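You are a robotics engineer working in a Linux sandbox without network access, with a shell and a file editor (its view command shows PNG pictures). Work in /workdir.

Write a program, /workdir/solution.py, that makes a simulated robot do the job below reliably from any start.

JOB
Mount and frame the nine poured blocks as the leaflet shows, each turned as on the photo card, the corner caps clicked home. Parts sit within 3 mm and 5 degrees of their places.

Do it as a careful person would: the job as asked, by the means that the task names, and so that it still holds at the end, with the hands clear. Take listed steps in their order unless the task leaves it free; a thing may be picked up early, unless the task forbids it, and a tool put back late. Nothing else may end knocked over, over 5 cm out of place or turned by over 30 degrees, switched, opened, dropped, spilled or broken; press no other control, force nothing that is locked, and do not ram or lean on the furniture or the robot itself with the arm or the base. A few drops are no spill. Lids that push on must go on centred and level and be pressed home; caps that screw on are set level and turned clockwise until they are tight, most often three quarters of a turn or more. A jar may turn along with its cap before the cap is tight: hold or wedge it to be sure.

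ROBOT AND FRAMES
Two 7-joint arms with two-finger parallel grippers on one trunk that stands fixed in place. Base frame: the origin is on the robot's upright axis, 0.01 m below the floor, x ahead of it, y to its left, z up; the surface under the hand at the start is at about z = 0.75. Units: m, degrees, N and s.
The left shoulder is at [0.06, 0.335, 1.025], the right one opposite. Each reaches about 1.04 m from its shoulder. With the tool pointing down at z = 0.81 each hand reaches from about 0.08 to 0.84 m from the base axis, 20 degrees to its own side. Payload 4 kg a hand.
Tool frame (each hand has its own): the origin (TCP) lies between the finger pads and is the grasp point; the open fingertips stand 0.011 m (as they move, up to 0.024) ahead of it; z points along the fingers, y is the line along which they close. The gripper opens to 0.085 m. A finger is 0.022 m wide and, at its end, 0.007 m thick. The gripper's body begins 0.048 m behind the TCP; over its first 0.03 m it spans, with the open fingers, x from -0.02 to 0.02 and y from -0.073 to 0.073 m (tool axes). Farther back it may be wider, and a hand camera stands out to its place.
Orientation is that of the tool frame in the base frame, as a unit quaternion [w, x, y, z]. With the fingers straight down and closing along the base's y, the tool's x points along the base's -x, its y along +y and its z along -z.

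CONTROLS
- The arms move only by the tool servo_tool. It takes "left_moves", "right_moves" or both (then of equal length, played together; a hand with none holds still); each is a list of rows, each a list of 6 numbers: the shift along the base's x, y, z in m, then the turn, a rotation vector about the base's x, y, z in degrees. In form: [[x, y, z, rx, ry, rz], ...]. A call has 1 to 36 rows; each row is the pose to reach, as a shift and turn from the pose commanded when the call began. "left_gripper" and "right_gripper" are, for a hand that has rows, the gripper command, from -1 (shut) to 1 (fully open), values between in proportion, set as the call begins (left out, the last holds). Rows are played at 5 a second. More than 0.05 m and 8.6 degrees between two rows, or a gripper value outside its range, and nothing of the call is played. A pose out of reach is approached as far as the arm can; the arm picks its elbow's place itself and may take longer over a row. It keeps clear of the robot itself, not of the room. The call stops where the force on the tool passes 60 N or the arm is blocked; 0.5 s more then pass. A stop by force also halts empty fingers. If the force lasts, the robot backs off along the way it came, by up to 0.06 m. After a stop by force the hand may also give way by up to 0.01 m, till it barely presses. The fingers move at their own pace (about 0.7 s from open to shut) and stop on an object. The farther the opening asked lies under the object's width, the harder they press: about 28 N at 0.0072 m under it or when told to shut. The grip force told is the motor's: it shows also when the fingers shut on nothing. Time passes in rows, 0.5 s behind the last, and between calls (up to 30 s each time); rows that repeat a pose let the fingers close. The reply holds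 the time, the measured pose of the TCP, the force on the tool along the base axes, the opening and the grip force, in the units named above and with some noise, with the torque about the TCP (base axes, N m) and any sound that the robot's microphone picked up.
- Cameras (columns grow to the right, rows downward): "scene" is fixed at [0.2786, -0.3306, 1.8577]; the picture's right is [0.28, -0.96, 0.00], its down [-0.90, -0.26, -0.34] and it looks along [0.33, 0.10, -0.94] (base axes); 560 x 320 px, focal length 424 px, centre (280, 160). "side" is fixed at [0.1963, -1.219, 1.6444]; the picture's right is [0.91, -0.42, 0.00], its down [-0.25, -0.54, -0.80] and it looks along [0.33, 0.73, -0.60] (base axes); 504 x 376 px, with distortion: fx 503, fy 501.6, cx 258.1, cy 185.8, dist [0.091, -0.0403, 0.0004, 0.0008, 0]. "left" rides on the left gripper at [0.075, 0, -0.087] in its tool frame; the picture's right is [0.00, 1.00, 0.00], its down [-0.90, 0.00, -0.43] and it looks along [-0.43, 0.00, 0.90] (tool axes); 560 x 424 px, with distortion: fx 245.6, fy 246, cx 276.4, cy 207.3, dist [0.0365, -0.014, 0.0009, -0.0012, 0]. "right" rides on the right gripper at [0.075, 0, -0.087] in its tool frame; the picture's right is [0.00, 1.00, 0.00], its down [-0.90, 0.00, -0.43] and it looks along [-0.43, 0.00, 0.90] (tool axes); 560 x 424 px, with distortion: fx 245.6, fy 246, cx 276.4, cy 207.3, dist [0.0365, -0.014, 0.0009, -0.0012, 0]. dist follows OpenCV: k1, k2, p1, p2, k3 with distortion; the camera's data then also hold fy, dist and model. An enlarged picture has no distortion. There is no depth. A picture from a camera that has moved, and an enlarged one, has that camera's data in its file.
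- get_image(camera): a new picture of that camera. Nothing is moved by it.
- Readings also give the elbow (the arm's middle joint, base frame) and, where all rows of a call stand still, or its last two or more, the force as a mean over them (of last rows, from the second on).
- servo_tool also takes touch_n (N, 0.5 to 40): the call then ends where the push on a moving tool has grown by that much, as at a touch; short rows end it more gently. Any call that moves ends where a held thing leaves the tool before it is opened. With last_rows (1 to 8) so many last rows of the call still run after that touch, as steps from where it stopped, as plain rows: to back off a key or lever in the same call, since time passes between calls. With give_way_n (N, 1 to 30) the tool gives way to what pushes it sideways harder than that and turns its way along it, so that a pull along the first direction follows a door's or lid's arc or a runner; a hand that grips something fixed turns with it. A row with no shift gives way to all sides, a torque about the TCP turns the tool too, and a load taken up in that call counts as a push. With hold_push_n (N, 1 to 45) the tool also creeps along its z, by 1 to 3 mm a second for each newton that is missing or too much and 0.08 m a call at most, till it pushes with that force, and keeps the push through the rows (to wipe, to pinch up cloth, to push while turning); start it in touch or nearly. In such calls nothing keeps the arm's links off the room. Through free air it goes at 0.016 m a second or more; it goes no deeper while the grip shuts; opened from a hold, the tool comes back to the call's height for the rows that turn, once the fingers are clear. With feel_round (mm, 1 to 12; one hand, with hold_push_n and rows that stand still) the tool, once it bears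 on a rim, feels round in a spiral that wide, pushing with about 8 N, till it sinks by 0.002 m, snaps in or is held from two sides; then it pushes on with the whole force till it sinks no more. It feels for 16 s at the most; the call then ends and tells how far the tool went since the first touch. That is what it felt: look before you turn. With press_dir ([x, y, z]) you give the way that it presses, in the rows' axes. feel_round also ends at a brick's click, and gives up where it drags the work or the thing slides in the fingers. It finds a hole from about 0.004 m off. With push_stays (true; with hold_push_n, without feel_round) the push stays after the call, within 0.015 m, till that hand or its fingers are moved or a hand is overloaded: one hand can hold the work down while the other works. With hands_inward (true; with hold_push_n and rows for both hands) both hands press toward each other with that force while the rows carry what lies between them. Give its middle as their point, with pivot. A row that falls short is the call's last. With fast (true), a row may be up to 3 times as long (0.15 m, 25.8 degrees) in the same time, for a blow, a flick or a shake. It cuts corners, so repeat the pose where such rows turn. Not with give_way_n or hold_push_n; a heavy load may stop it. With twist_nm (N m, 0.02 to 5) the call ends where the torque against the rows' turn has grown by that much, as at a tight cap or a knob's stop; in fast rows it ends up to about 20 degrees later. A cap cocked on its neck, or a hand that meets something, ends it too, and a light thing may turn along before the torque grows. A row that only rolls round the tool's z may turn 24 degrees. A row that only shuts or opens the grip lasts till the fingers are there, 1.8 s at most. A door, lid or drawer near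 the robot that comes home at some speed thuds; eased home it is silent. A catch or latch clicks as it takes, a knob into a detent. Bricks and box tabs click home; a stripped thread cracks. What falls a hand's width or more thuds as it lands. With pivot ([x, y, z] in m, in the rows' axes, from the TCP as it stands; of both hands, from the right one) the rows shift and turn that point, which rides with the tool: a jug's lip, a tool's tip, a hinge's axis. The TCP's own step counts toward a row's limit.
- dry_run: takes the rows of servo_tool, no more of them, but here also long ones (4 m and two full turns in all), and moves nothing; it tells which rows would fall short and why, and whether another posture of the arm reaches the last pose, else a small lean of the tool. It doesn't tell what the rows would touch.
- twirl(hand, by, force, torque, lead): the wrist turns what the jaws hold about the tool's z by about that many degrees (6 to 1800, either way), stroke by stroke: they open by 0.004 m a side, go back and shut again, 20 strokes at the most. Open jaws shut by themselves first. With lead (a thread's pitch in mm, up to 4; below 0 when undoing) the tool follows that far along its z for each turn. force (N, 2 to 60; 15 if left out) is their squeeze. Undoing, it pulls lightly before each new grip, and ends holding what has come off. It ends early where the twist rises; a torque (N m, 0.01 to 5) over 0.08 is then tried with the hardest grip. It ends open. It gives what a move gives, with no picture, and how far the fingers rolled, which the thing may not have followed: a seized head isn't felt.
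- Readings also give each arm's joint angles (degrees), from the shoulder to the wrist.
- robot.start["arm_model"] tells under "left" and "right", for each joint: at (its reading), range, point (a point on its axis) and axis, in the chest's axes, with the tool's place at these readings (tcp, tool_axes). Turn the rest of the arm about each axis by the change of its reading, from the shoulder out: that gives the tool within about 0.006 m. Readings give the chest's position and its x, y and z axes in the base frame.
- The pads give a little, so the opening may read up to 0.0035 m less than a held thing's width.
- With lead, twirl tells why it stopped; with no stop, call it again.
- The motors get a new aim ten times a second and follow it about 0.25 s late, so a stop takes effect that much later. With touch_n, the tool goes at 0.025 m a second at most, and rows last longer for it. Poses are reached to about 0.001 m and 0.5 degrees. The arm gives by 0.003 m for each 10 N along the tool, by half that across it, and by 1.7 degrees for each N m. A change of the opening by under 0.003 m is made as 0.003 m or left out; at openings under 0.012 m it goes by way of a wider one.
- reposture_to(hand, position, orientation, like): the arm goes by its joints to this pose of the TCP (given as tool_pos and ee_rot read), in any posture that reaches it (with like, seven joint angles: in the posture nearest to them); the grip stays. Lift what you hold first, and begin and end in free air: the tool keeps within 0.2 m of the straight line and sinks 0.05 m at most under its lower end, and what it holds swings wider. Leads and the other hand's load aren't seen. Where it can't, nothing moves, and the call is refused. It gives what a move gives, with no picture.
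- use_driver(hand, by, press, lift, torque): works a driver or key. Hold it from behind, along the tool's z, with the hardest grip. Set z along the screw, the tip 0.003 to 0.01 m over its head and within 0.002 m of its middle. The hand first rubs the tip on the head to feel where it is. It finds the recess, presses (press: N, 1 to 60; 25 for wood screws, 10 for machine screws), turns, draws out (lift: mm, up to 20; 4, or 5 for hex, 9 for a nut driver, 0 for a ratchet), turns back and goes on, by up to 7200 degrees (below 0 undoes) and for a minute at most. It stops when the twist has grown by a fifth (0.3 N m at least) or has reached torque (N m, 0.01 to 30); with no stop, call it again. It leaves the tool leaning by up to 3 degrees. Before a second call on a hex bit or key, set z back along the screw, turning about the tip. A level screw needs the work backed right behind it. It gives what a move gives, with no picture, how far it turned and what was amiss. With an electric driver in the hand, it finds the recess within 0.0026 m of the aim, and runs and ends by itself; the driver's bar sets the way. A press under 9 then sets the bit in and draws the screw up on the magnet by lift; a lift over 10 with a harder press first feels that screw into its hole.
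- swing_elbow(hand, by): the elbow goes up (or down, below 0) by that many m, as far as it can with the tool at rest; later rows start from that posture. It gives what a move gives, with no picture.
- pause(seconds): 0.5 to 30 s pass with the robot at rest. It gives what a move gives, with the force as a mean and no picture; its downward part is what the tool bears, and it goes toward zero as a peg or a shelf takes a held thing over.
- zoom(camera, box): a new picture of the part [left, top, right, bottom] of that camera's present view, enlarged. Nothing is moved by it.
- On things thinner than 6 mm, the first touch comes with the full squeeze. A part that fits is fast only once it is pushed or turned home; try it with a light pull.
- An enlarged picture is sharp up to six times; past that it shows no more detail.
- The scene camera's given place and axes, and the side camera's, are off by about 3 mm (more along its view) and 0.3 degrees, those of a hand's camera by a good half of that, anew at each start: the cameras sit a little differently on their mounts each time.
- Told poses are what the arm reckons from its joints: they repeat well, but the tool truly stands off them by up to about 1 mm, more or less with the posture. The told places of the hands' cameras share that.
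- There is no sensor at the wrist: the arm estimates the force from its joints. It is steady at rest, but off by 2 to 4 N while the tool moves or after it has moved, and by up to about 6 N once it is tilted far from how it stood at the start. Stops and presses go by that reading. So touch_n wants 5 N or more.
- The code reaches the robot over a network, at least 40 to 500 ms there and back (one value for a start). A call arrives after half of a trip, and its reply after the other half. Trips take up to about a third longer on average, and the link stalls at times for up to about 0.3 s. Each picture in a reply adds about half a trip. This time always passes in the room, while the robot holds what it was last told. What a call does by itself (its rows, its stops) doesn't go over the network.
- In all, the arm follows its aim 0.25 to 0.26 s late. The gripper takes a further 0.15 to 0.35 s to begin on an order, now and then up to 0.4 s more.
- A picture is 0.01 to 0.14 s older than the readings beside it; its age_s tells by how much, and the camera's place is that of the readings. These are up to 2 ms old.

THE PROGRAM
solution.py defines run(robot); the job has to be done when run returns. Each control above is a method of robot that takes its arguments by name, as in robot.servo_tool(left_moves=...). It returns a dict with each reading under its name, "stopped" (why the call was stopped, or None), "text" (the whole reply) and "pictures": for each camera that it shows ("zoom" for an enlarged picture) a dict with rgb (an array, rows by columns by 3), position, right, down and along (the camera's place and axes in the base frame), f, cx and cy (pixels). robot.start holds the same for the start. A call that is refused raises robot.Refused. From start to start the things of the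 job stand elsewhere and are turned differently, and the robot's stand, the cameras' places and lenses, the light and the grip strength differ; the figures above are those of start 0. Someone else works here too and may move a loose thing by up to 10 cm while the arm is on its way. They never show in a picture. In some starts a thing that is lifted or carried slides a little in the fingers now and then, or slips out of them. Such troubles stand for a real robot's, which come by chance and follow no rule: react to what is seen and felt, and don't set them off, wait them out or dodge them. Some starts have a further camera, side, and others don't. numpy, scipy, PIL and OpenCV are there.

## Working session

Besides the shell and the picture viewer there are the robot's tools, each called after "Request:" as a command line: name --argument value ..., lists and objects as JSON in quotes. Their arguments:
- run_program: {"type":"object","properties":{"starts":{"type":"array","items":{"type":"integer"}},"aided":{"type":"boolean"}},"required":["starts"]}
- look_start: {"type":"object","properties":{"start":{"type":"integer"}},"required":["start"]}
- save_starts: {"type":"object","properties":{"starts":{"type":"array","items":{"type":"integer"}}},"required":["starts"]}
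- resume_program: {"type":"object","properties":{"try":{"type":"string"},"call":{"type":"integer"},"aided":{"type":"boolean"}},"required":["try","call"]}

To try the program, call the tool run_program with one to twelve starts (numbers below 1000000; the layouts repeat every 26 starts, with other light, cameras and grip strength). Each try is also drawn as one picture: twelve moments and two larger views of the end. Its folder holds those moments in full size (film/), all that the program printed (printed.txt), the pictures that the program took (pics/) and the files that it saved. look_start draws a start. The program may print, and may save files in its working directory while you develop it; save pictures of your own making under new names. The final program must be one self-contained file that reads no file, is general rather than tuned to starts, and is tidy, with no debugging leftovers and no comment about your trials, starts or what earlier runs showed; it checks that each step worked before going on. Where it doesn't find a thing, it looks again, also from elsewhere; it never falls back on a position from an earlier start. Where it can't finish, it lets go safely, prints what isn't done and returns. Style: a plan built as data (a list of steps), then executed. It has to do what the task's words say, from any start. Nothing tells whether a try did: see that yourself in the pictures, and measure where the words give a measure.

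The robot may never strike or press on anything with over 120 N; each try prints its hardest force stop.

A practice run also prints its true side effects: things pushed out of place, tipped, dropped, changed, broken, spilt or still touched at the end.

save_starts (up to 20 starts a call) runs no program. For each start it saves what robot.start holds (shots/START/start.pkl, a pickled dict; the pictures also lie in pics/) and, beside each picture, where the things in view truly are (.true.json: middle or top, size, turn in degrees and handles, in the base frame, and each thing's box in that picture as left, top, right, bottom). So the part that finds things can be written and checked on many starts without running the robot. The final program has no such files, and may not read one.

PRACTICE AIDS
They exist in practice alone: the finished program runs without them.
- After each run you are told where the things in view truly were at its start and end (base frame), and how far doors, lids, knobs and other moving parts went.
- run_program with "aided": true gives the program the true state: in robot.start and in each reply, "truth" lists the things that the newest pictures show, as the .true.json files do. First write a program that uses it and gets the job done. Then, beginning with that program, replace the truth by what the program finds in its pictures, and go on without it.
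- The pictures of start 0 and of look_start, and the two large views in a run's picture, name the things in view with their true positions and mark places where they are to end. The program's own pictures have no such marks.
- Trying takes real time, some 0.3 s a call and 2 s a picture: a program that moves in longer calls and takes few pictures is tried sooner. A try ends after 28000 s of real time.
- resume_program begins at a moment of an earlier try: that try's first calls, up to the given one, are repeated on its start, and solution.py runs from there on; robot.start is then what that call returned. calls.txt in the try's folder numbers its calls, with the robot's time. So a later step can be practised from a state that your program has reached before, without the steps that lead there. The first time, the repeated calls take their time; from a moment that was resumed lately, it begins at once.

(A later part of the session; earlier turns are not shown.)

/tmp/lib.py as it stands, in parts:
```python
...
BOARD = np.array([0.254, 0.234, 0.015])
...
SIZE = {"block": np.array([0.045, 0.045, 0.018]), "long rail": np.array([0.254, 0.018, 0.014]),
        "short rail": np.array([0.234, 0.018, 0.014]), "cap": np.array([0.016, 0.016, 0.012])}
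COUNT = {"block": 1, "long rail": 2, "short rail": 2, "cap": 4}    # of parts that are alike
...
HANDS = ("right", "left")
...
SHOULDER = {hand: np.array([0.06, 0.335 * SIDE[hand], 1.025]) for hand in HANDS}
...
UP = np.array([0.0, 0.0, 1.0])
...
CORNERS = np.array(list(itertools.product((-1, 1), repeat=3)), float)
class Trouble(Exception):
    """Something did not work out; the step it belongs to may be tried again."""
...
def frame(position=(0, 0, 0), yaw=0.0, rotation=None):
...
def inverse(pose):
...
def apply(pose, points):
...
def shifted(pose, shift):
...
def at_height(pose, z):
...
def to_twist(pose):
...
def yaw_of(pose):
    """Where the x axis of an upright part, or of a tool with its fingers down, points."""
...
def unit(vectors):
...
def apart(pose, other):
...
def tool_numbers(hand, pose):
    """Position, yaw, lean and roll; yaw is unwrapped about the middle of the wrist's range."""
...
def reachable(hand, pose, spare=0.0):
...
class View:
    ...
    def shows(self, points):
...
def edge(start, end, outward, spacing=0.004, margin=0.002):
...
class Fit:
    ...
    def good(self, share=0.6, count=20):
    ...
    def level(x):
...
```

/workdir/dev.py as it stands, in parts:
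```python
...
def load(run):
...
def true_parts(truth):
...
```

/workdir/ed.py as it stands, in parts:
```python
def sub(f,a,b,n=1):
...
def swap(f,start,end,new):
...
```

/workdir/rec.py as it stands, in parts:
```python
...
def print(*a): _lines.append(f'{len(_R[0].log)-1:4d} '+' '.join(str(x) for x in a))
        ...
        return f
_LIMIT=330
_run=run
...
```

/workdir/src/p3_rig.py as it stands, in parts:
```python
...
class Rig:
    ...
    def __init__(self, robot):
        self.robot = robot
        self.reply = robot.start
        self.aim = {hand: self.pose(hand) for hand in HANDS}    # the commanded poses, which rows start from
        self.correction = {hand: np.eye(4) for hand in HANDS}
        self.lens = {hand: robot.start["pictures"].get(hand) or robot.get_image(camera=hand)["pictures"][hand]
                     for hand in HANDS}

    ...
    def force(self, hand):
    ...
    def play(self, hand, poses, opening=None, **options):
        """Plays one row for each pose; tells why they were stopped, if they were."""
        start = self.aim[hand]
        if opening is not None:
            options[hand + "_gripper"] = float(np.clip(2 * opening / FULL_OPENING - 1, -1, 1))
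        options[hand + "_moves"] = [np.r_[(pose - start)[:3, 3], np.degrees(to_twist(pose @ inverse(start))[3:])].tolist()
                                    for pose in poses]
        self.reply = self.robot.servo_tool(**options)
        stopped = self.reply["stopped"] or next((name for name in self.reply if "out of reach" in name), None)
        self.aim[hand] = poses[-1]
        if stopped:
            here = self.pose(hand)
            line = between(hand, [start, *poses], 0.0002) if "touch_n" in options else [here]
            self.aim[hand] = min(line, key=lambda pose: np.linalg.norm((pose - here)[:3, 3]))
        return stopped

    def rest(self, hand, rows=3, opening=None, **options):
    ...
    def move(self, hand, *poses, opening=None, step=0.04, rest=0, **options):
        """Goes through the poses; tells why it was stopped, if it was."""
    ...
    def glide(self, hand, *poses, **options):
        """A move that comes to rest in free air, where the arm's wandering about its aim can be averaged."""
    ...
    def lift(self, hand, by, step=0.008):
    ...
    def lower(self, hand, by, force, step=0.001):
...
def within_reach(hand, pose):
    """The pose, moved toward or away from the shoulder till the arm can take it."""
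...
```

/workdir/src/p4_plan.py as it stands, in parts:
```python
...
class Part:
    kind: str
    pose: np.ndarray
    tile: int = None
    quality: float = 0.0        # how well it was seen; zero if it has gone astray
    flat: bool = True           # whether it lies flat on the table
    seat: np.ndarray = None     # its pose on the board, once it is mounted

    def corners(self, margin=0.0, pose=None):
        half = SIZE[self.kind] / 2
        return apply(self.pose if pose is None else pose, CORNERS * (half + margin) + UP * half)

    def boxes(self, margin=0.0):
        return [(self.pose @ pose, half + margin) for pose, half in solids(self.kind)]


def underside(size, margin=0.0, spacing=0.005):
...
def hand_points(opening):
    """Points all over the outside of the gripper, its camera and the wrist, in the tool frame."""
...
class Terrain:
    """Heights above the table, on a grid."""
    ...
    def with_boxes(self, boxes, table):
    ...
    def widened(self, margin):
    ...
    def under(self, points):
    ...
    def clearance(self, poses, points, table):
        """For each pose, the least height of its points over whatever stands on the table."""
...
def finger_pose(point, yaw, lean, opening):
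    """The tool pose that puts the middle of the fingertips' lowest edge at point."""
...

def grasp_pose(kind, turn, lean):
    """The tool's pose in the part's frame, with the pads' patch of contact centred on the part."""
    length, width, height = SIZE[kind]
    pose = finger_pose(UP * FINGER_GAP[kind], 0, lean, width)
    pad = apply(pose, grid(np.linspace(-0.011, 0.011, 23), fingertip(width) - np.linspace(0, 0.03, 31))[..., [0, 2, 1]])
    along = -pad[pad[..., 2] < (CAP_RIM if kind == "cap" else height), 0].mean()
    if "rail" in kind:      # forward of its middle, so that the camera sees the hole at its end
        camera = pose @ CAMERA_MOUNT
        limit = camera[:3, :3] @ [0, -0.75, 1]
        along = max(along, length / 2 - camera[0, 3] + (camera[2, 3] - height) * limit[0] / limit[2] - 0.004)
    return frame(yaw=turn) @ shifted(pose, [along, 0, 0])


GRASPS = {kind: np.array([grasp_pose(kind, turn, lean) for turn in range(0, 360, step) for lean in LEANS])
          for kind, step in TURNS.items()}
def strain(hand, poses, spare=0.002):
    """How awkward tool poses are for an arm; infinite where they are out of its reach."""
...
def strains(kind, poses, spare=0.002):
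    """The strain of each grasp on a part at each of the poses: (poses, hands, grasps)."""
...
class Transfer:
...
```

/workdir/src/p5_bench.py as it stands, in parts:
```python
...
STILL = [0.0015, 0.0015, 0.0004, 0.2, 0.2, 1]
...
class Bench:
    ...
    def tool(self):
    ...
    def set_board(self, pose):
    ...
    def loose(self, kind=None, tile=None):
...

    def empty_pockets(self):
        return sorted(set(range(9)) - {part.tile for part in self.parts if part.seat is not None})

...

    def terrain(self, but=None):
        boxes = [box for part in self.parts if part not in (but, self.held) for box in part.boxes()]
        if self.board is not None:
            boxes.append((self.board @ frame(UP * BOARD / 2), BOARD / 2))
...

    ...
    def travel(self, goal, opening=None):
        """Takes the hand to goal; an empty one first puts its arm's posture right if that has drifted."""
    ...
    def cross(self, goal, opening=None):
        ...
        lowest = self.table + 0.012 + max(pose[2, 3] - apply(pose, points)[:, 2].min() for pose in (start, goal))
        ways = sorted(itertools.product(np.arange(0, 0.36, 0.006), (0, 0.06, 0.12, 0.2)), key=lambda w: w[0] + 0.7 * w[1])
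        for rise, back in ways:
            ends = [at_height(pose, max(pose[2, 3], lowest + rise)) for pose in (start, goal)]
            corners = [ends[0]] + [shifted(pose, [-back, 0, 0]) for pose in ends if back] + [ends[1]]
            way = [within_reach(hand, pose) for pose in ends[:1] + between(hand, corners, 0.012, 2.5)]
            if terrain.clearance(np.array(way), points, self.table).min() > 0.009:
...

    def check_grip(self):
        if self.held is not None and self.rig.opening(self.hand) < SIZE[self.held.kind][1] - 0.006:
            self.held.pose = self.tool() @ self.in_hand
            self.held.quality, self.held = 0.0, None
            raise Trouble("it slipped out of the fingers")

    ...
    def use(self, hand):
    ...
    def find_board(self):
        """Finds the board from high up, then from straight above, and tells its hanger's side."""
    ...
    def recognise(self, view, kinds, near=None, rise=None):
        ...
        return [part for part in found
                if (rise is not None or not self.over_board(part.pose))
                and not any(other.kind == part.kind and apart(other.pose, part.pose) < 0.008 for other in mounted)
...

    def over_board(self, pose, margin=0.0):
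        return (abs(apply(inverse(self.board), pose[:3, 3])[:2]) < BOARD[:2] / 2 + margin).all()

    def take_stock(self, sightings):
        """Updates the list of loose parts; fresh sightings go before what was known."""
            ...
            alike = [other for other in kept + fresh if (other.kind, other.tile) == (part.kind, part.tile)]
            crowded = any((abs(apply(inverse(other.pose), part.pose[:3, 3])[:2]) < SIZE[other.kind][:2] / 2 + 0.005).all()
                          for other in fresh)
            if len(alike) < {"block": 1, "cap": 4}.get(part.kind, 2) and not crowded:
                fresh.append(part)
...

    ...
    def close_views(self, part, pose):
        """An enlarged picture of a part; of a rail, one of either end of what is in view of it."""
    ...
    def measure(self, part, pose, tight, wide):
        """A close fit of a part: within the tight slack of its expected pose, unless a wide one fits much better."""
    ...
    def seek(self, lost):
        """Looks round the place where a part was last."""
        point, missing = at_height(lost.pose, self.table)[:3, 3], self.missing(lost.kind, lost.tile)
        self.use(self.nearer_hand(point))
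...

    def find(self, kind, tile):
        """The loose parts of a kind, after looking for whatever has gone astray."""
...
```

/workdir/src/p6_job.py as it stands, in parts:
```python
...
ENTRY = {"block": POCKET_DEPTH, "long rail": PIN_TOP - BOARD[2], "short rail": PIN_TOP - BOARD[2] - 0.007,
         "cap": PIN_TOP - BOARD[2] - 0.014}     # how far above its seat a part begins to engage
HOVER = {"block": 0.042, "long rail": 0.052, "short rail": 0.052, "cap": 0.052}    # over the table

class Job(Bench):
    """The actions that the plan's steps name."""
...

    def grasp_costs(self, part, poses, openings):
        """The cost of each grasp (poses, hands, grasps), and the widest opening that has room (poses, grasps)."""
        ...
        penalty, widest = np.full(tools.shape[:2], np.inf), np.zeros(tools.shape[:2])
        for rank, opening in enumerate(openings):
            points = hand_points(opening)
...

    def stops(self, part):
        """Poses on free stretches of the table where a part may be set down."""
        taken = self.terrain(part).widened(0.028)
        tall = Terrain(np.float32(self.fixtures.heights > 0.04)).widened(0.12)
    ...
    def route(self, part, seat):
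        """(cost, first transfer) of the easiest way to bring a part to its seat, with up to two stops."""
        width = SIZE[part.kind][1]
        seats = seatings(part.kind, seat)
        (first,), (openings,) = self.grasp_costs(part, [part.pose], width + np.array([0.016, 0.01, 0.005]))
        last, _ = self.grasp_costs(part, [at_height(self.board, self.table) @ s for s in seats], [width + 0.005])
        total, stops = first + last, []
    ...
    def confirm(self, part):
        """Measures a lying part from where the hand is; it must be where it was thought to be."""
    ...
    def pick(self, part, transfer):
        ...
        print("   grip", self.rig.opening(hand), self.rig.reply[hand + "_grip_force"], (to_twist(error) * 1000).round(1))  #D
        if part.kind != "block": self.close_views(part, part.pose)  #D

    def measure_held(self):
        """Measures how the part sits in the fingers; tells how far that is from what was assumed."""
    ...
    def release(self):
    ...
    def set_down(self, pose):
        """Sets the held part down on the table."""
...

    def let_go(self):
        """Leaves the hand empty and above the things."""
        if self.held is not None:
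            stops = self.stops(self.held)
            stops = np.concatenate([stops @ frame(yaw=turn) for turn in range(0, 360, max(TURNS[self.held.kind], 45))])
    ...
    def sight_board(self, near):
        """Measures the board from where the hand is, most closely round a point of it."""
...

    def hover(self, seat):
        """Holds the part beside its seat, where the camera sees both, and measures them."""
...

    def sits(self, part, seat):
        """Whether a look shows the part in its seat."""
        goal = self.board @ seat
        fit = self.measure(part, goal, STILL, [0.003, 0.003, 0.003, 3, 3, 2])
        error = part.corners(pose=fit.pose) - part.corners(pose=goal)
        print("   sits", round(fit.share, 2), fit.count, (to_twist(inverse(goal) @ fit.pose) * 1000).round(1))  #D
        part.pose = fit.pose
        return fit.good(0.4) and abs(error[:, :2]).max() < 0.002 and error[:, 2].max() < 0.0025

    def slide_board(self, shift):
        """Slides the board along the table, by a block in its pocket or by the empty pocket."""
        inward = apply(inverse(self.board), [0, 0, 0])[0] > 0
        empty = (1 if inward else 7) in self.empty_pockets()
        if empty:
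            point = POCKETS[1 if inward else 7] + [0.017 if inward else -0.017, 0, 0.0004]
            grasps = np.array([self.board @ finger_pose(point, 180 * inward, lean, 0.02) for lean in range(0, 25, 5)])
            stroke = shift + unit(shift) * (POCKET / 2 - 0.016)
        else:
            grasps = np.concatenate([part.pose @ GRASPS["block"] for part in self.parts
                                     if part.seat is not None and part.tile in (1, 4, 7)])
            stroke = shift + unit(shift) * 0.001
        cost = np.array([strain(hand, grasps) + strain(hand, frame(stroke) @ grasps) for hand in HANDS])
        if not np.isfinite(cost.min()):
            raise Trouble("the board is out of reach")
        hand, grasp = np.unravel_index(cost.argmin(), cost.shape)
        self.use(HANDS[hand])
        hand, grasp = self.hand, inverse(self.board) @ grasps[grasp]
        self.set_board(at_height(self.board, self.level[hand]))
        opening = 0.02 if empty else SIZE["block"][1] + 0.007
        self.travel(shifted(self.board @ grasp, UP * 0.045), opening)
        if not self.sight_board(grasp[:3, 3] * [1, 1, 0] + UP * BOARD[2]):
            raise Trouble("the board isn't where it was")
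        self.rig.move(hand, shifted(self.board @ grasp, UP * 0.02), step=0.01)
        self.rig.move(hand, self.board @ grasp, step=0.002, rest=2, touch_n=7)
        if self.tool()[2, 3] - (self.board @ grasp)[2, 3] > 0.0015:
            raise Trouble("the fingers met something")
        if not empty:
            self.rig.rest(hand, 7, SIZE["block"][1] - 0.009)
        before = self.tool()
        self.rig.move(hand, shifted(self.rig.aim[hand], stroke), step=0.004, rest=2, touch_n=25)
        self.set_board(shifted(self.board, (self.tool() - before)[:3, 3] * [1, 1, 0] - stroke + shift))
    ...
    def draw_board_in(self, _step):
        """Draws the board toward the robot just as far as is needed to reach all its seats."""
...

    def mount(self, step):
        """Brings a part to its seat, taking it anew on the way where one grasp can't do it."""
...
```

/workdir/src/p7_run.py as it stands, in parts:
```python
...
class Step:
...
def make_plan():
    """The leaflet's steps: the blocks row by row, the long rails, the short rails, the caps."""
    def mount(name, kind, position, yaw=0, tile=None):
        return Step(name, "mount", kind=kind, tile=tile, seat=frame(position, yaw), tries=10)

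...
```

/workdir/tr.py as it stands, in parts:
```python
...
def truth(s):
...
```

Request:
resume_program --try "013_start9" --call 555 --aided true

```text
start 9: the program ran to its end; ended at 1117 s after 36 calls; force stops 0; side effects: none; picture: runs/014_start9/film.png
truly, at the start (base frame, m): backing board middle [0.659, -0.142, 0.755], turned -92.0 degrees; purple poured block middle [0.425, -0.317, 0.746], turned 170.0 degrees; pink poured block middle [0.665, -0.38, 0.746], turned -140.0 degrees; red poured block middle [0.584, -0.307, 0.746], turned -70.0 degrees; blue poured block middle [0.685, -0.615, 0.746], turned 122.0 degrees; white poured block middle [0.57, -0.583, 0.746], turned 39.0 degrees; orange poured block middle [0.506, -0.404, 0.746], turned 123.0 degrees; teal poured block middle [0.664, -0.303, 0.746], turned -155.0 degrees; green poured block middle [0.69, -0.506, 0.746], turned -46.0 degrees; yellow poured block middle [0.781, -0.363, 0.746], turned -2.0 degrees; long frame rail middle [0.659, 0.0, 0.744], turned -3.0 degrees; short frame rail middle [0.638, 0.047, 0.744], turned -7.0 degrees; long frame rail middle [0.66, 0.116, 0.744], turned -1.0 degrees; short frame rail middle [0.613, 0.202, 0.744], turned -176.0 degrees; corner cap middle [0.908, 0.243, 0.743], turned -85.0 degrees; corner cap middle [0.68, 0.339, 0.743], turned -32.0 degrees
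truly, at the end (base frame, m): backing board middle [0.66, -0.142, 0.755], turned -93.0 degrees; purple poured block middle [0.714, -0.082, 0.757], turned -92.0 degrees; pink poured block middle [0.711, -0.144, 0.757], turned -92.0 degrees; red poured block middle [0.708, -0.206, 0.757], turned -93.0 degrees; blue poured block middle [0.652, -0.081, 0.757], turned -93.0 degrees; white poured block middle [0.649, -0.142, 0.757], turned -93.0 degrees; orange poured block middle [0.646, -0.203, 0.757], turned -93.0 degrees; teal poured block middle [0.589, -0.076, 0.757], turned -93.0 degrees; green poured block middle [0.587, -0.139, 0.757], turned -93.0 degrees; yellow poured block middle [0.584, -0.201, 0.757], turned -93.0 degrees; long frame rail middle [0.653, -0.034, 0.759], turned -3.0 degrees; short frame rail middle [0.653, 0.007, 0.744], turned 7.0 degrees; long frame rail middle [0.644, -0.249, 0.759], turned -3.0 degrees; short frame rail middle [0.554, 0.143, 0.744], turned -136.0 degrees; corner cap middle [0.908, 0.243, 0.743], turned -85.0 degrees; corner cap middle [0.68, 0.339, 0.743], turned -32.0 degrees
[ 0.7676 -0.036   0.778 ]
touch 1040.8 [ 0.7688 -0.0905  0.7844] [ 0.8 -0.6  1.6] 0.0 
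down 15 1043.8 [ 0.7711 -0.0918  0.778 ] [-4.1  1.4 14. ] 0.0 
down 35 1047.4 [ 0.7756 -0.0939  0.778 ] [-1.3 -1.2  1.6] 0.0 stops so far: 1
stopped in row 12 (left hand): the arm was blocked; the commanded pose is now the measured one
up 1049.9 [ 0.7756 -0.0941  0.8166] [-2.1 -2.2 -2.5] 0.0 stops so far: 1
touch 1055.7 [ 0.7693 -0.0908  0.7843] [ 0.6 -2.   0.7] 0.0 stops so far: 1
in.3 15 1058.8 [ 0.7671 -0.0894  0.7778] [-1.9 -0.2 16.6] 0.0 stops so far: 1
in.3 35 1062.3 [ 0.7675 -0.089   0.778 ] [ 0.8 -1.7 -1.3] 0.0 stops so far: 2
stopped in row 12 (left hand): the arm was blocked; the commanded pose is now the measured one
up 1064.8 [ 0.767  -0.0889  0.8171] [ 0.7 -2.5 -1.3] 0.0 stops so far: 2
touch 1070.5 [ 0.7688 -0.0906  0.784 ] [-0.9  0.8  0.3] 0.0 stops so far: 2
give 15 1073.6 [ 0.7707 -0.0916  0.778 ] [-2.7  0.9 16.3] 0.0 stops so far: 2
give 35 1077.2 [ 0.7718 -0.0918  0.7782] [-1.9 -0.1  1.7] 0.0 stops so far: 3
stopped in row 12 (left hand): the arm was blocked; the commanded pose is now the measured one
up 1079.7 [ 0.7714 -0.0915  0.8171] [ 0.7  0.1 -2.5] 0.0 stops so far: 3
touch 1085.4 [ 0.7691 -0.0898  0.7843] [-0.6 -0.2  1.8] 0.0 stops so far: 3
cap touch 1094.6 [ 0.7699 -0.0374  0.8054] [-0.8 -1.4  1.9] 0.0 stops so far: 3
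stopped in row 11 (left hand): the force on the tool changed by as much as was asked; the commanded pose now lies on the row's line, as far along as the tool got
cap 10 1096.9 [ 0.7686 -0.0368  0.8041] [-2.7 -1.9  9.3] 0.0 stops so far: 3
cap 15 1099.2 [ 0.7679 -0.0364  0.8019] [-5.9  0.8 16.9] 0.0 heard: snap
stops so far: 3
cap 20 1101.5 [ 0.7676 -0.0362  0.8018] [-4.4 -0.1 21.7] 0.0 stops so far: 3
cap 25 1103.7 [ 0.7674 -0.036   0.8017] [-5.1  0.4 27.4] 0.0 stops so far: 3
cap 30 1106.0 [ 0.767  -0.036   0.8018] [-7.7  1.4 33. ] 0.0 stops so far: 3
cap 35 1108.7 [ 0.7662 -0.0344  0.8022] [-2.4  1.3  2.8] 0.0 stops so far: 4
stopped in row 8 (left hand): the arm was blocked; the commanded pose is now the measured one
cap 40 1111.5 [ 0.7652 -0.0339  0.8028] [-2.9  0.   2.5] 0.0 stops so far: 5
stopped in row 8 (left hand): the arm was blocked; the commanded pose is now the measured one
cap 45 1114.4 [ 0.7639 -0.0317  0.8019] [-3.5  1.1  2.7] 0.0 stops so far: 6
stopped in row 8 (left hand): the arm was blocked; the commanded pose is now the measured one
up 1117.1 [ 0.7659 -0.0334  0.8413] [-1.2 -2.1 -2.4] 0.0 stops so far: 6
```

```bash
cd /workdir && cat slides.py | head -40; python3 slides.py runs/010_start7 runs/010_start9 runs/013_start9 runs/009_start9 | cut -c1-200 | head -30
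```

```text
from dev import *
import sys
def pose(o,h):
    w,x,y,z=o[h+'_ee_rot']; return frame(o[h+'_tool_pos'],rotation=Rotation.from_quat([x,y,z,w]).as_matrix())
for run in sys.argv[1:]:
  log=pickle.load(open(run+'/rec.pkl','rb')); prev=None; carries=0
  for i,(n,a,o) in enumerate(log):
    if isinstance(o,str) or n!='servo_tool': continue
    h='right' if 'right_moves' in a else 'left'; T=pose(o,h)
    ps=true_parts(o['truth']); 
    holding=o[h+'_grip_force']>8 and o[h+'_width']>0.008
    if prev and o['stopped'] and 'left the tool' in o['stopped']:
        p=min([p for p in ps if p.kind==prev[0]],key=lambda p:apart(p.pose,T))
        print(run[5:],i,'SLIP',prev[0],'after',round(o['time_s']-t0,1),'s; lies',((p.pose-T)[:3,3]*1000).round(),'tilt',p.quality)
    if not holding: prev=None; continue
    p=min(ps,key=lambda p:np.linalg.norm((p.pose-T)[:3,3]))
    if apart(p.pose,T)>.05: continue
    cur=(p.kind,apply(inverse(T),p.pose[:3,3]+UP*SIZE[p.kind][2]/2),p.quality,o[h+'_width'])
    if prev is None: t0=o['time_s']; carries+=1
    elif np.linalg.norm(cur[1]-prev[1])>.0025: print(run[5:],i,'slide',p.kind,'after',round(o['time_s']-t0,1),((cur[1]-prev[1])*1000).round(1),'tilt',prev[2],cur[2],'lean',round(tool_numbers(h,T)[4]),'touch' if 'touch_n' in a else '')
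    prev=cur
  print(run,'carries',carries)
010_start7 83 SLIP block after 1.9 s; lies [ -3.   0. -59.] tilt 0
010_start7 128 SLIP block after 5.4 s; lies [  6. -25. -59.] tilt 0
010_start7 168 SLIP block after 5.3 s; lies [-35.  29. -67.] tilt 0
010_start7 250 SLIP block after 6.2 s; lies [  8. -21. -54.] tilt 0
010_start7 517 slide long rail after 46.3 [-0.4 -0.9  4. ] tilt 20 4 lean 0 
010_start7 559 slide long rail after 53.5 [ 0.2 -0.2  2.8] tilt 1 27 lean 25 
010_start7 579 slide long rail after 11.7 [-1.3 -0.7  3.1] tilt 0 27 lean 25 
010_start7 751 slide long rail after 75.3 [-0.5 -0.1  2.7] tilt 6 1 lean -6 touch
runs/010_start7 carries 30
010_start9 163 slide block after 8.8 [ 0.2 -0.2  6.2] tilt 0 2 lean 0 
010_start9 245 slide long rail after 9.2 [-1.2  0.2  2.4] tilt 0 17 lean 25 
010_start9 434 slide long rail after 29.5 [-0.5  0.1  2.5] tilt 0 22 lean 25 
010_start9 436 slide long rail after 35.1 [-1.4 -0.4  4.1] tilt 22 21 lean 20 
010_start9 496 slide long rail after 5.8 [0.4 0.2 3.3] tilt 0 3 lean 5 
010_start9 540 slide long rail after 23.7 [0.1 0.7 2.5] tilt 15 3 lean 5 
runs/010_start9 carries 19
013_start9 182 SLIP short rail after 2.1 s; lies [-14.  -3. -62.] tilt 0
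runs/013_start9 carries 6
009_start9 69 SLIP block after 9.7 s; lies [ -0. -18. -54.] tilt 9
runs/009_start9 carries 1
```

```bash
cd /workdir && python3 - <<'E'
from ed import *
# ---- rig
sub('p3_rig.py','''        self.correction = {''','''        self.snaps = 0      # how many have been heard
        self.correction = {''')
sub('p3_rig.py','''        stopped = self.reply["stopped"] or next(''','''        self.snaps += any(sound in str(self.reply.get("heard")) for sound in ("snap", "click"))
        stopped = self.reply["stopped"] or next(''')
# ---- bench
sub('p5_bench.py','''    def terrain(self, but=None):
        boxes = [box for part in self.parts if part not in (but, self.held) for box in part.boxes()]''','''    def terrain(self, *but):
        boxes = [box for part in self.parts if part not in (*but, self.held) for box in part.boxes()]''')
sub('p5_bench.py','''            corners = [ends[0]] + [shifted(pose, [-back, 0, 0]) for pose in ends if back] + [ends[1]]
''','''            via = [at_height(pose, lowest + rise) for pose in detour] or [shifted(p, [-back, 0, 0]) for p in ends if back]
            corners = [ends[0], *via, ends[1]]
''')
sub('p5_bench.py','''        ways = sorted(itertools''','''        detour = self.round_the_board(start, goal) if self.held is not None and self.held.kind == "cap" else []
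        ways = sorted(itertools''')
sub('p5_bench.py','''    def check_grip(self):
        if self.held is not None and self.rig.opening(self.hand) < SIZE[self.held.kind][1] - 0.006:
            self.held.pose = self.tool() @ self.in_hand
            self.held.quality, self.held = 0.0, None
''','''    def round_the_board(self, start, goal):
        """Poses that lead past the board's front, so that a cap is never over the gaps between the blocks."""
        def cost(via):
            stations = [pose[:3, 3] for pose in (start, *via, goal)]
            return sum(np.linalg.norm(b - a) * (1 + 10 * self.over_board(np.linspace(a, b, 40), 0.01).mean())
                       for a, b in zip(stations, stations[1:]))

        corners = sorted(apply(self.board, CORNERS[::2] * (BOARD / 2 + 0.04)), key=lambda corner: corner[0])[:2]
        corners = [frame([x, y, goal[2, 3]], rotation=goal[:3, :3]) for x, y, _ in corners]
        return min((via for count in range(3) for via in itertools.permutations(corners, count)), key=cost)

    def check_grip(self):
        if self.held is not None and self.rig.opening(self.hand) < SIZE[self.held.kind][1] - 0.006:
            self.held.pose = self.tool() @ self.in_hand
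            self.held.quality, self.held = 0.0, None
            self.rig.rest(self.hand, 2, self.rig.opening(self.hand) + 0.004)
''')
sub('p5_bench.py','not self.over_board(part.pose))','not self.over_board(part.pose[:3, 3]))')
swap('p5_bench.py','    def over_board(','    def take_stock','''    def over_board(self, points, margin=0.0):
        return (abs(apply(inverse(self.board), points)[..., :2]) < BOARD[:2] / 2 + margin).all(-1)

''')
sub('p5_bench.py','''            crowded = any((abs(apply(inverse(other.pose), part.pose[:3, 3])[:2]) < SIZE[other.kind][:2] / 2 + 0.005).all()
                          for other in fresh)
            if len(alike) < {"block": 1, "cap": 4}.get(part.kind, 2) and not crowded:''','''            if len(alike) < COUNT[part.kind] and not any(other.covers(part.pose[:3, 3], 0.005) for other in fresh):''')
sub('p5_bench.py','''    def empty_pockets(self):''','''    def mounted(self, seat):
        return next((part for part in self.parts if part.seat is not None and apart(part.seat, seat) < 0.001), None)

    def empty_pockets(self):''')
sub('p4_plan.py','''    def boxes(self, margin''','''    def covers(self, points, margin):
        """Whether any of the points lies within the part's outline, seen from above."""
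        return (abs(apply(inverse(self.pose), points)[..., :2]) < SIZE[self.kind][:2] / 2 + margin).all(-1).any()

    def boxes(self, margin''')
sub('p4_plan.py','''def grasp_pose(kind''','''def poking_poses(point):
    """Tool poses, turned and leaning every way, that set the shut fingertips on point."""
    return np.array([finger_pose(point, yaw, lean, 0.0) @ frame([-0.001 if lean else -0.011, 0, 0])
                     for yaw in range(0, 360, 15) for lean in range(0, 55, 5)])


def grasp_pose(kind''')
# ---- job
f='p6_job.py'
sub(f,'''    def stops(self, part):
        """Poses on free stretches of the table where a part may be set down."""
        taken = self.terrain(part).widened(0.028)''','''    def stops(self, part, reserved=()):
        """Poses on free stretches of the table, outside the reserved boxes, where a part may be set down."""
        taken = self.terrain(part).with_boxes(reserved, self.table).widened(0.028)''')
sub(f,'''    def grasp_costs(self, part, poses, openings):''','''    def grasp_costs(self, part, poses, gaps=(0.016, 0.01, 0.005)):''')
sub(f,'''        for rank, opening in enumerate(openings):''','''        for rank, opening in enumerate(SIZE[part.kind][1] + np.array(gaps)):''')
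sub(f,'''        width = SIZE[part.kind][1]
        seats = seatings''','''        seats = seatings''')
sub(f,''', width + np.array([0.016, 0.01, 0.005]))''',''')''')
sub(f,'''for s in seats], [width + 0.005])''','''for s in seats], [0.005])''')
sub(f,'''        if part.kind != "block": self.close_views(part, part.pose)  #D
''','')
sub(f,'''    def let_go(self):
        """Leaves the hand empty and above the things."""
        if self.held is not None:
            stops = self.stops(self.held)''','''    def let_go(self, reserved=()):
        """Leaves the hand empty and above the things."""
        if self.held is not None:
            stops = self.stops(self.held, reserved)''')
swap(f,'    def hover(self','    def sits(self','''    def standoff(self, target, seat):
        """A pose beside target from which the camera sees the seat past the fingers and their load."""
        hand, kind, ahead = self.hand, self.held.kind, frame(yaw=yaw_of(target))[:3, 0]
        outward = unit(self.board[:3, :2] @ seat[:2, 3])
        if kind == "block":
            return shifted(target, -ahead * (0.03 + 0.0008 * tool_numbers(hand, target)[4]))
        if kind == "cap":
            outlook, pin = self.rig.outlook(hand), apply(self.board @ seat, CORNERS * 0.005 + UP * 0.004)
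            poses = [shifted(target, radius * apply(frame(yaw=turn), outward))
                     for turn in sorted(range(-180, 180, 15), key=abs) for radius in (0.035, 0.05, 0.065)]
            poses.sort(key=lambda pose: not outlook.shows(apply(outlook.tool @ inverse(pose), pin)).all())
        else:
            poses = [shifted(target, outward * way) for way in (0.026, -0.026)]
        return next((pose for pose in poses if reachable(hand, pose, -0.006)), poses[0])

    def hover(self, seat):
        """Holds the part beside its seat, where the camera sees both, and measures them."""
        length, width, _ = SIZE[self.held.kind]
        for _ in range(3):
            self.set_board(at_height(self.board, self.level[self.hand]))
            target = shifted(self.board @ seat @ inverse(self.in_hand), UP * (HOVER[self.held.kind] - seat[2, 3]))
            self.travel(within_reach(self.hand, self.standoff(target, seat)))
            focus = (self.board @ seat)[:3, 3] + frame(yaw=yaw_of(target))[:3, 0] * (length - width) / 2
            if self.sight_board(apply(inverse(self.board), focus)):
                return self.measure_held()
            self.find_board()
        raise Trouble("the board can't be made out")

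    def align(self, goal, height):
        """Holds the part at that height straight over its goal; tells whether it got there untouched."""
        part, limit = self.held, 0.0009 if "rail" in self.held.kind else 0.0006
        for _ in range(4):
            stopped = self.rig.glide(self.hand, shifted(goal, UP * height) @ inverse(self.in_hand), step=0.005, touch_n=8)
            self.check_grip()
            error = (part.corners(pose=self.tool() @ self.in_hand) - part.corners(pose=goal))[::2, :2]
            print("      align", (error.mean(0) * 1000).round(2), round(abs(error).max() * 1000, 2), stopped)  #D
            if stopped or np.linalg.norm(error, axis=1).max() < limit:
                break
        return not stopped and abs(error).max() < 0.002

    def engage(self, goal):
        """Lines the held part up over its goal, and a rail on its pins; tells whether that worked."""
        rail = "rail" in self.held.kind
        for _ in range(3):
            if not self.align(goal, ENTRY[self.held.kind] + (0.004 if rail else 0.0025)):
                return False
            if self.measure_held() < (0.002 if rail else 0.0008):
                break
        if rail:
            stopped = self.rig.lower(self.hand, 0.009, 7)
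            self.check_grip()
            return self.measure_held() < 0.004 and not stopped
        return True

    def height_over(self, goal):
        return (self.tool() @ self.in_hand - goal)[2, 3]

    def sink(self, goal, sway=0.0):
        """Lowers the held part till it bears on something, circling by sway to get it past an edge."""
        start, depth = self.rig.aim[self.hand], max(self.height_over(goal), 0) + 0.005
        if sway:
            circles = [shifted(start, sway * frame(yaw=45 * row)[:3, 0] - UP * min(0.0004 * row, depth - 0.002))
                       for row in range(20)]
            self.rig.play(self.hand, circles + [at_height(start, circles[-1][2, 3])], touch_n=20)
            self.rig.rest(self.hand)
        else:
            self.rig.lower(self.hand, depth, 7)
        self.check_grip()
        print("   down", sway, round(self.height_over(goal) * 1000, 1), self.rig.force(self.hand))  #D
        return self.height_over(goal) < SEATED[self.held.kind]

    def insert(self, seat):
        """Puts the held part into its seat; tells whether it went in."""
        kind, hand = self.held.kind, self.hand
        self.hover(seat)
        outward = unit(self.board[:3, :2] @ seat[:2, 3]) * ("rail" in kind)     # leaves room in the lap joints
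        goal = shifted(self.board @ seat, 0.0003 * outward)
        target = goal @ inverse(self.in_hand)
        room = self.terrain().clearance(target, hand_points(SIZE[kind][1] + 0.003), self.table)
        if not reachable(hand, target, -0.006) or room < -0.001:
            raise Trouble("it sits badly in the fingers")
        self.rig.move(hand, shifted(target, UP * (HOVER[kind] - seat[2, 3])), step=0.012)
        self.check_grip()
        if self.engage(goal):
            if self.sink(goal) or self.sink(goal, 0.0016):
                return True
            self.measure_held()
            if self.sink(goal):
                return True
        self.rig.glide(hand, shifted(target, UP * (ENTRY[kind] + 0.012)), step=0.004)
        self.check_grip()
        return False

''')
sub(f,'''HOVER = {''','''SEATED = {"block": 0.0014, "long rail": 0.0022, "short rail": 0.0018, "cap": 0.0045}   # a cap before its press
HOVER = {''')
swap(f,'    def sits(self','    def slide_board','''    def sits(self, part, seat):
        """Whether a look shows the part in its seat."""
        goal = self.board @ seat
        fit = self.measure(part, goal, STILL, [0.003, 0.003, 0.003, 3, 3, 2])
        error = part.corners(pose=fit.pose) - part.corners(pose=goal)
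        print("   sits", round(fit.share, 2), fit.count, (to_twist(inverse(goal) @ fit.pose) * 1000).round(1))  #D
        part.pose = fit.pose
        return fit.good(0.4) and abs(error[:, :2]).max() < 0.0025 and error[:, 2].max() < SEATED[part.kind] + 0.0015

    def reach_over_board(self, pose, opening):
        """Takes the hand over a pose in the board's frame and sights the board from there."""
        self.set_board(at_height(self.board, self.level[self.hand]))
        self.travel(shifted(self.board @ pose, UP * 0.045), opening)
        if not self.sight_board(pose[:3, 3] * [1, 1, 0] + UP * BOARD[2]):
            self.find_board()
            raise Trouble("the board isn't where it was")

    def easiest(self, poses, shift=(0, 0, 0)):
        """Takes the hand that is best placed for one of the tool poses and for its shift, and gives that pose."""
        moved = frame(shift) @ poses
        cost = np.array([strain(hand, poses) + strain(hand, moved) + 0.4 * (hand != self.hand) for hand in HANDS])
        cost[:, self.fixtures.clearance(poses, hand_points(0.05), self.table) < -0.02] = np.inf
        if not np.isfinite(cost.min()):
            raise Trouble("it is out of reach")
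        hand, number = np.unravel_index(cost.argmin(), cost.shape)
        self.use(HANDS[hand])
        return poses[number]

    def press_home(self, cap):
        """Presses a cap down with the shut fingertips, harder and harder, till it snaps."""
        pose = inverse(self.board) @ self.easiest(poking_poses(apply(cap.pose, UP * SIZE["cap"])))
        hand, snaps = self.hand, self.rig.snaps
        self.reach_over_board(pose, 0.0)
        pose = self.board @ pose
        self.rig.glide(hand, shifted(pose, UP * 0.008), step=0.005, touch_n=8)
        self.rig.lower(hand, 0.013, 7)
        print("   cap top", round((self.tool() - pose)[2, 3] * 1000, 1), tool_numbers(hand, pose)[3:].round())  #D
        if not -0.003 < (self.tool() - pose)[2, 3] < 0.006:
            cap.seat, cap.quality = None, 0.0
            raise Trouble("it isn't on its pin")
        way = -UP - 0.2 * unit((pose[:3, 3] - SHOULDER[hand]) * [1, 1, 0])      # as the arm gives, this pushes straight down
        for _ in range(16):
            stopped = self.rig.move(hand, shifted(self.rig.aim[hand], 0.003 * way), step=0.0011)
            print("      press", ((self.tool() - pose)[:3, 3] * 1000).round(1), self.rig.force(hand))  #D
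            if stopped or self.rig.snaps > snaps or self.rig.force(hand)[2] > 46 or apart(self.tool(), pose) > 0.005:
                break
        self.rig.move(hand, self.tool(), shifted(self.tool(), UP * 0.04), step=0.008, rest=1)
        cap.fast = self.rig.snaps > snaps
        if not cap.fast:
            raise Trouble("it didn't click")

    # -- making room

    def clear_away(self, parts, reserved):
        """Lays parts aside, outside the reserved boxes."""
        for part in parts:
            (cost,), (openings,) = self.grasp_costs(part, [part.pose])
            hand, grasp = np.unravel_index(cost.argmin(), cost.shape)
            if np.isfinite(cost.min()):
                self.pick(part, Transfer(HANDS[hand], GRASPS[part.kind][grasp], openings[grasp]))
                self.let_go(reserved)
            else:
                part.quality = 0.0

    def drag(self, part):
        """Slides a part that can't be grasped to where it can, with the shut fingertips on its top."""
        size, lying = SIZE[part.kind], frame([*part.pose[:2, 3], self.table], yaw_of(part.pose))
        solid = self.terrain(*self.loose())
        roomy, footprint, options = solid.widened(0.02), apply(lying, underside(size, -0.003, 0.01)), []
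        for turn, length in itertools.product(range(0, 360, 15), np.arange(0.03, 0.26, 0.015)):
            shift = length * frame(yaw=turn)[:3, 0]
            swept = footprint + np.linspace(0, 1, 20)[2:, None, None] * shift
            effort = strains(part.kind, [shifted(lying, shift)], 0.015).min()
            if effort < 3 and not solid.under(swept).any() and not roomy.under(swept[-1]).any():
                in_way = [other for other in self.loose() if other is not part
                          and (other.covers(swept[4:], 0.012) or other.covers(swept[-1], 0.03))]
                options.append((effort + 20 * length + len(in_way), turn, length, shift, in_way))
        if not options:
            raise Trouble("it can't be taken")
        *_, shift, in_way = min(options)
        print("   drag", shift, [other.kind for other in in_way])  #D
        self.clear_away(in_way, [(shifted(lying, shift * k + UP * size / 2), size / 2) for k in np.linspace(0, 1, 15)])
        pose = inverse(part.pose) @ self.easiest(poking_poses(apply(part.pose, UP * size)), shift)
        self.travel(shifted(part.pose @ pose, UP * 0.045), 0.0)
        self.confirm(part)
        self.rig.move(self.hand, shifted(part.pose @ pose, UP * 0.006), step=0.005, touch_n=8)
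        self.rig.lower(self.hand, 0.013, 7)
        part.pose, part.quality = shifted(lying, shift), 0.0
        self.rig.move(self.hand, shifted(self.rig.aim[self.hand], -UP * 0.002), rest=2)
        self.rig.move(self.hand, shifted(self.rig.aim[self.hand], shift), step=0.005, rest=2, touch_n=20)
        print("   dragged", self.rig.force(self.hand))  #D
        self.rig.lift(self.hand, 0.05)

''')
swap(f,'''        cost = np.array([strain(hand, grasps) + strain(hand, frame(stroke)''','''        self.rig.move(hand, shifted(self.board @ grasp, UP * 0.02)''','''        ahead = apply(shifted(self.board, shift), underside(BOARD + [0.05, 0, 0]))
        self.clear_away([part for part in self.loose() if part.covers(ahead, 0.002)],
                        [(shifted(self.board, shift + UP * BOARD / 2), BOARD / 2 + [0.025, 0, 0])])
        grasp = inverse(self.board) @ self.easiest(grasps, stroke)
        hand, opening = self.hand, 0.02 if empty else SIZE["block"][1] + 0.007
        self.reach_over_board(grasp, opening)
''')
swap(f,'    def mount(self',None,'''    def choose(self, step):
        """The part to take next for a step, and how; those that lie askew or close by the board go first."""
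        for remedy in (self.seek, self.drag, self.drag, None):
            options = [(*self.route(part, step.seat), part) for part in self.find(step.kind, step.tile)]
            cost, transfer, part = min(options, key=lambda o: o[0] + 100 * o[2].flat + 50 * apart(o[2].pose, self.board))
            print("  route", round(cost, 1), transfer.hand, tool_numbers(transfer.hand, part.pose @ transfer.grasp).round(3), round(transfer.opening, 3), "stop" if transfer.seat is None else "seat")  #D
            if np.isfinite(cost):
                return part, transfer
            if remedy:
                remedy(part)
        raise Trouble("it can't be taken")

    def mount(self, step):
        """Brings a part to its seat, taking it anew on the way where one grasp can't do it."""
        for _ in range(6):
            if self.mounted(step.seat):
                return
            self.draw_board_in(step)
            part, transfer = self.choose(step)
            self.pick(part, transfer)
            if transfer.seat is None:
                self.set_down(transfer.stop)
                continue
            snaps = self.rig.snaps
            if not any(self.insert(transfer.seat) for _ in range(3)):
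                raise Trouble("it doesn't go in")
            self.release()
            if part.kind != "cap" and not self.sits(part, transfer.seat):
                part.quality = 0.0
                raise Trouble("it doesn't sit right")
            part.seat, part.fast = transfer.seat, self.rig.snaps > snaps
            self.set_board(self.board)
        raise Trouble("no grasp brings it to its seat")

    def fit_cap(self, step):
        self.mount(step)
        if not self.mounted(step.seat).fast:
            self.press_home(self.mounted(step.seat))
''')
sub('p5_bench.py','''        point, missing = at_height(lost''','''        lost.quality = 0.0
        point, missing = at_height(lost''')
sub('p4_plan.py','''once it is mounted
''','''once it is mounted
    fast: bool = False          # whether it has clicked home
''')
sub('p7_run.py','''Step(name, "mount", kind''','''Step(name, "fit_cap" if kind == "cap" else "mount", kind''')
E
sed -i 's/_LIMIT=330/_LIMIT=1500/' rec.py; ./build.sh
cat > feas.py <<'E'
from dev import *
from tr import truth
import time
lib.print=lambda *a:None
plan=make_plan()
for s in map(int,sys.argv[1:]):
    T=truth(s); B=[t for t in T if 'board' in t['name']][0]
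    j=Job.__new__(Job); j.table=B['foot_top_z'][0]; j.level=dict.fromkeys(HANDS,j.table); j.hand='right'; j.held=None
    j.board=at_height(frame(B['centre'],B['yaw']+90)@frame([-0.0115,0,0]),j.table); j.parts=true_parts(T)
    for p in j.parts: p.quality=1
    j.fixtures=Terrain(np.zeros(Terrain.SHAPE,np.float32)); out=[]; t0=time.time()
    def slide(shift):
        ahead = apply(shifted(j.board, shift), underside(BOARD + [0.05, 0, 0]))
        out.append(f'PULL{np.linalg.norm(shift):.3f}{[p.kind for p in j.loose() if p.covers(ahead,.002)]}'); j.set_board(shifted(j.board,shift))
    j.slide_board=slide; j.draw_board_in(None)
    for st in plan:
        if not st.kind or not j.loose(st.kind,st.tile): continue
        w=st.kind[0].upper()
        for k in range(4):
            cost,tr,p=min([(*j.route(p,st.seat),p) for p in j.loose(st.kind,st.tile)],key=lambda o:o[0]+50*apart(o[2].pose,j.board))
            if not np.isfinite(cost): w+='INF'; p.seat=st.seat; break
            j.hand=tr.hand; w+=tr.hand[0]
            if tr.seat is not None: p.seat=tr.seat; w+=f'{cost:.0f}'; break
            p.pose=tr.stop
        j.set_board(j.board); out.append(w)
    print(s,' '.join(out),round(time.time()-t0))
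E
(python3 feas.py $(seq 0 12) > /tmp/f1.txt 2>&1 &  python3 feas.py $(seq 13 25) > /tmp/f2.txt 2>&1; wait); cat /tmp/f1.txt /tmp/f2.txt | cut -c1-200
```

```text
0 Br0 Br1 Br0 Br1 Br0 Br1 Br0 Br1 Br0 Lr1 Ll1 Sl0 Sl2 Cl0 Cl0 1
1 Br0 Br0 Br0 Br0 Br0 Br0 Br0 Br0 Br0 Lr1 Ll2 Sr0 Sl0 Cl0 Cr0 1
2 PULL0.025[] Br1 Brr0 Br0 Br0 Br0 Br0 Br1 Br1 Br0 Ll1 Ll2 Sll3 Sl0 Cl0 Cl2 3
3 Br0 Br0 Br0 Br0 Br0 Br0 Br0 Br0 Br0 Ll1 Lr3 Sr1 Sl0 Cl1 Cr0 1
4 Br0 Br1 Br0 Br0 Br0 Br0 Br1 Br0 Br0 Ll1 Ll2 Sl2 Sl0 Cl0 Cr1 1
5 Br1 Br1 Br0 Br0 Br1 Br0 Br0 Br0 Br0 Ll2 Ll2 Sl0 Sl1 Cl0 Cl4 1
6 Br1 Br0 Br0 Br0 Br0 Br0 Br0 Br0 Br0 Ll1 Ll1 Sl0 Sl0 Cl1 Cl1 1
7 Br0 Br0 Br0 Br0 Br0 Br0 Br0 Br1 Br0 Lr1 Lr1 Sr3 Sl0 Cl0 Cl4 1
8 Br1 Br0 Br0 Br0 Br0 Br0 Br0 Br0 Br0 Ll1 Ll3 Sr2 Sl1 Cr1 Cr0 1
9 Br1 Br0 Br0 Br0 Br0 Br0 Br0 Br0 Br1 Lr3 Lr2 Sr1 Sl0 Cl2 Cr4 1
10 PULL0.035['block'] Br1 Br0 Br0 Br0 Br0 Br0 Br1 BINF Br0 Ll1 Lr3 Sr1 Sl0 Cr1 Cl3 1
11 Bl0 Br1 Bl0 Brl0 Br2 Br1 Br0 Br0 Br0 Ll1 Ll1 Sl2 SINF Cl0 Cl2 2
12 Br1 Br1 Br2 Br1 Br0 Br0 Br0 Br0 Br0 Ll1 Ll1 Slr2 Sl0 Cl0 Cl1 1
13 PULL0.075[] Br0 Br0 Br2 Br2 Br0 Br0 Br1 Br0 Br0 Ll1 Ll2 Sr4 SINF Cl0 Cl2 3
14 Br1 Bl0 Br0 Br0 Br0 Br0 Br0 Br0 Br0 Ll1 Ll1 Sl1 Sl0 Cl0 Cr1 1
15 Br1 Br1 Br0 Br1 Br0 Br0 Br0 Br1 Br0 Ll2 Ll4 Sr2 Sl0 Cl1 Cr1 1
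16 Brl0 Brl0 Bl1 Bl1 Bl0 Br1 Br2 Br3 Br2 Ll1 Ll1 Sll3 Sl0 Cl1 Cl1 3
17 Br0 Br0 Br0 Br0 Br0 Br0 Br0 Br0 Br0 Lr1 Lr1 Sr0 Sl0 Cr0 Cr0 1
18 Br0 Br0 Br0 Br0 Br0 Br0 Br0 Br0 Br0 Lr1 Llr1 Sr1 Sl0 Cl1 Cr2 1
19 Br0 Br1 Br0 Br1 Br0 Br0 Br0 Br0 Br0 Lr1 Ll3 Sr3 Sl0 Cr1 Cr0 1
20 Br1 Br1 Bl1 Br1 Br1 Br1 Br0 Br1 Br0 Ll1 Ll2 Sl1 Sl0 Cl0 Cl1 1
21 PULL0.035[] Brr1 Brr1 Br0 Br2 Br1 Br0 Br0 Br0 Br0 Ll1 Ll1 Sr4 Sl0 Cl1 Cl2 3
22 Br0 Br0 Br0 Br1 Br0 Br0 Br1 Br0 Br0 Lr1 Llr1 Sr1 Sl1 Cr1 Clr0 2
23 Brl0 Br1 Br1 Bl0 Bl0 Br0 Bl1 Br0 Br0 Ll1 Ll1 Sl1 Sl0 Cl0 Cl1 1
24 Br0 Br0 Br0 Br0 Br0 Br0 Br1 Br0 Br0 Lr1 Ll2 Sr0 Sl0 Cl1 Cr1 1
25 Br0 Br1 Br0 Br1 Br0 Br0 Br0 Br1 Br0 Ll1 Ll3 Sr1 Sl0 Cr1 Cr0 1
```

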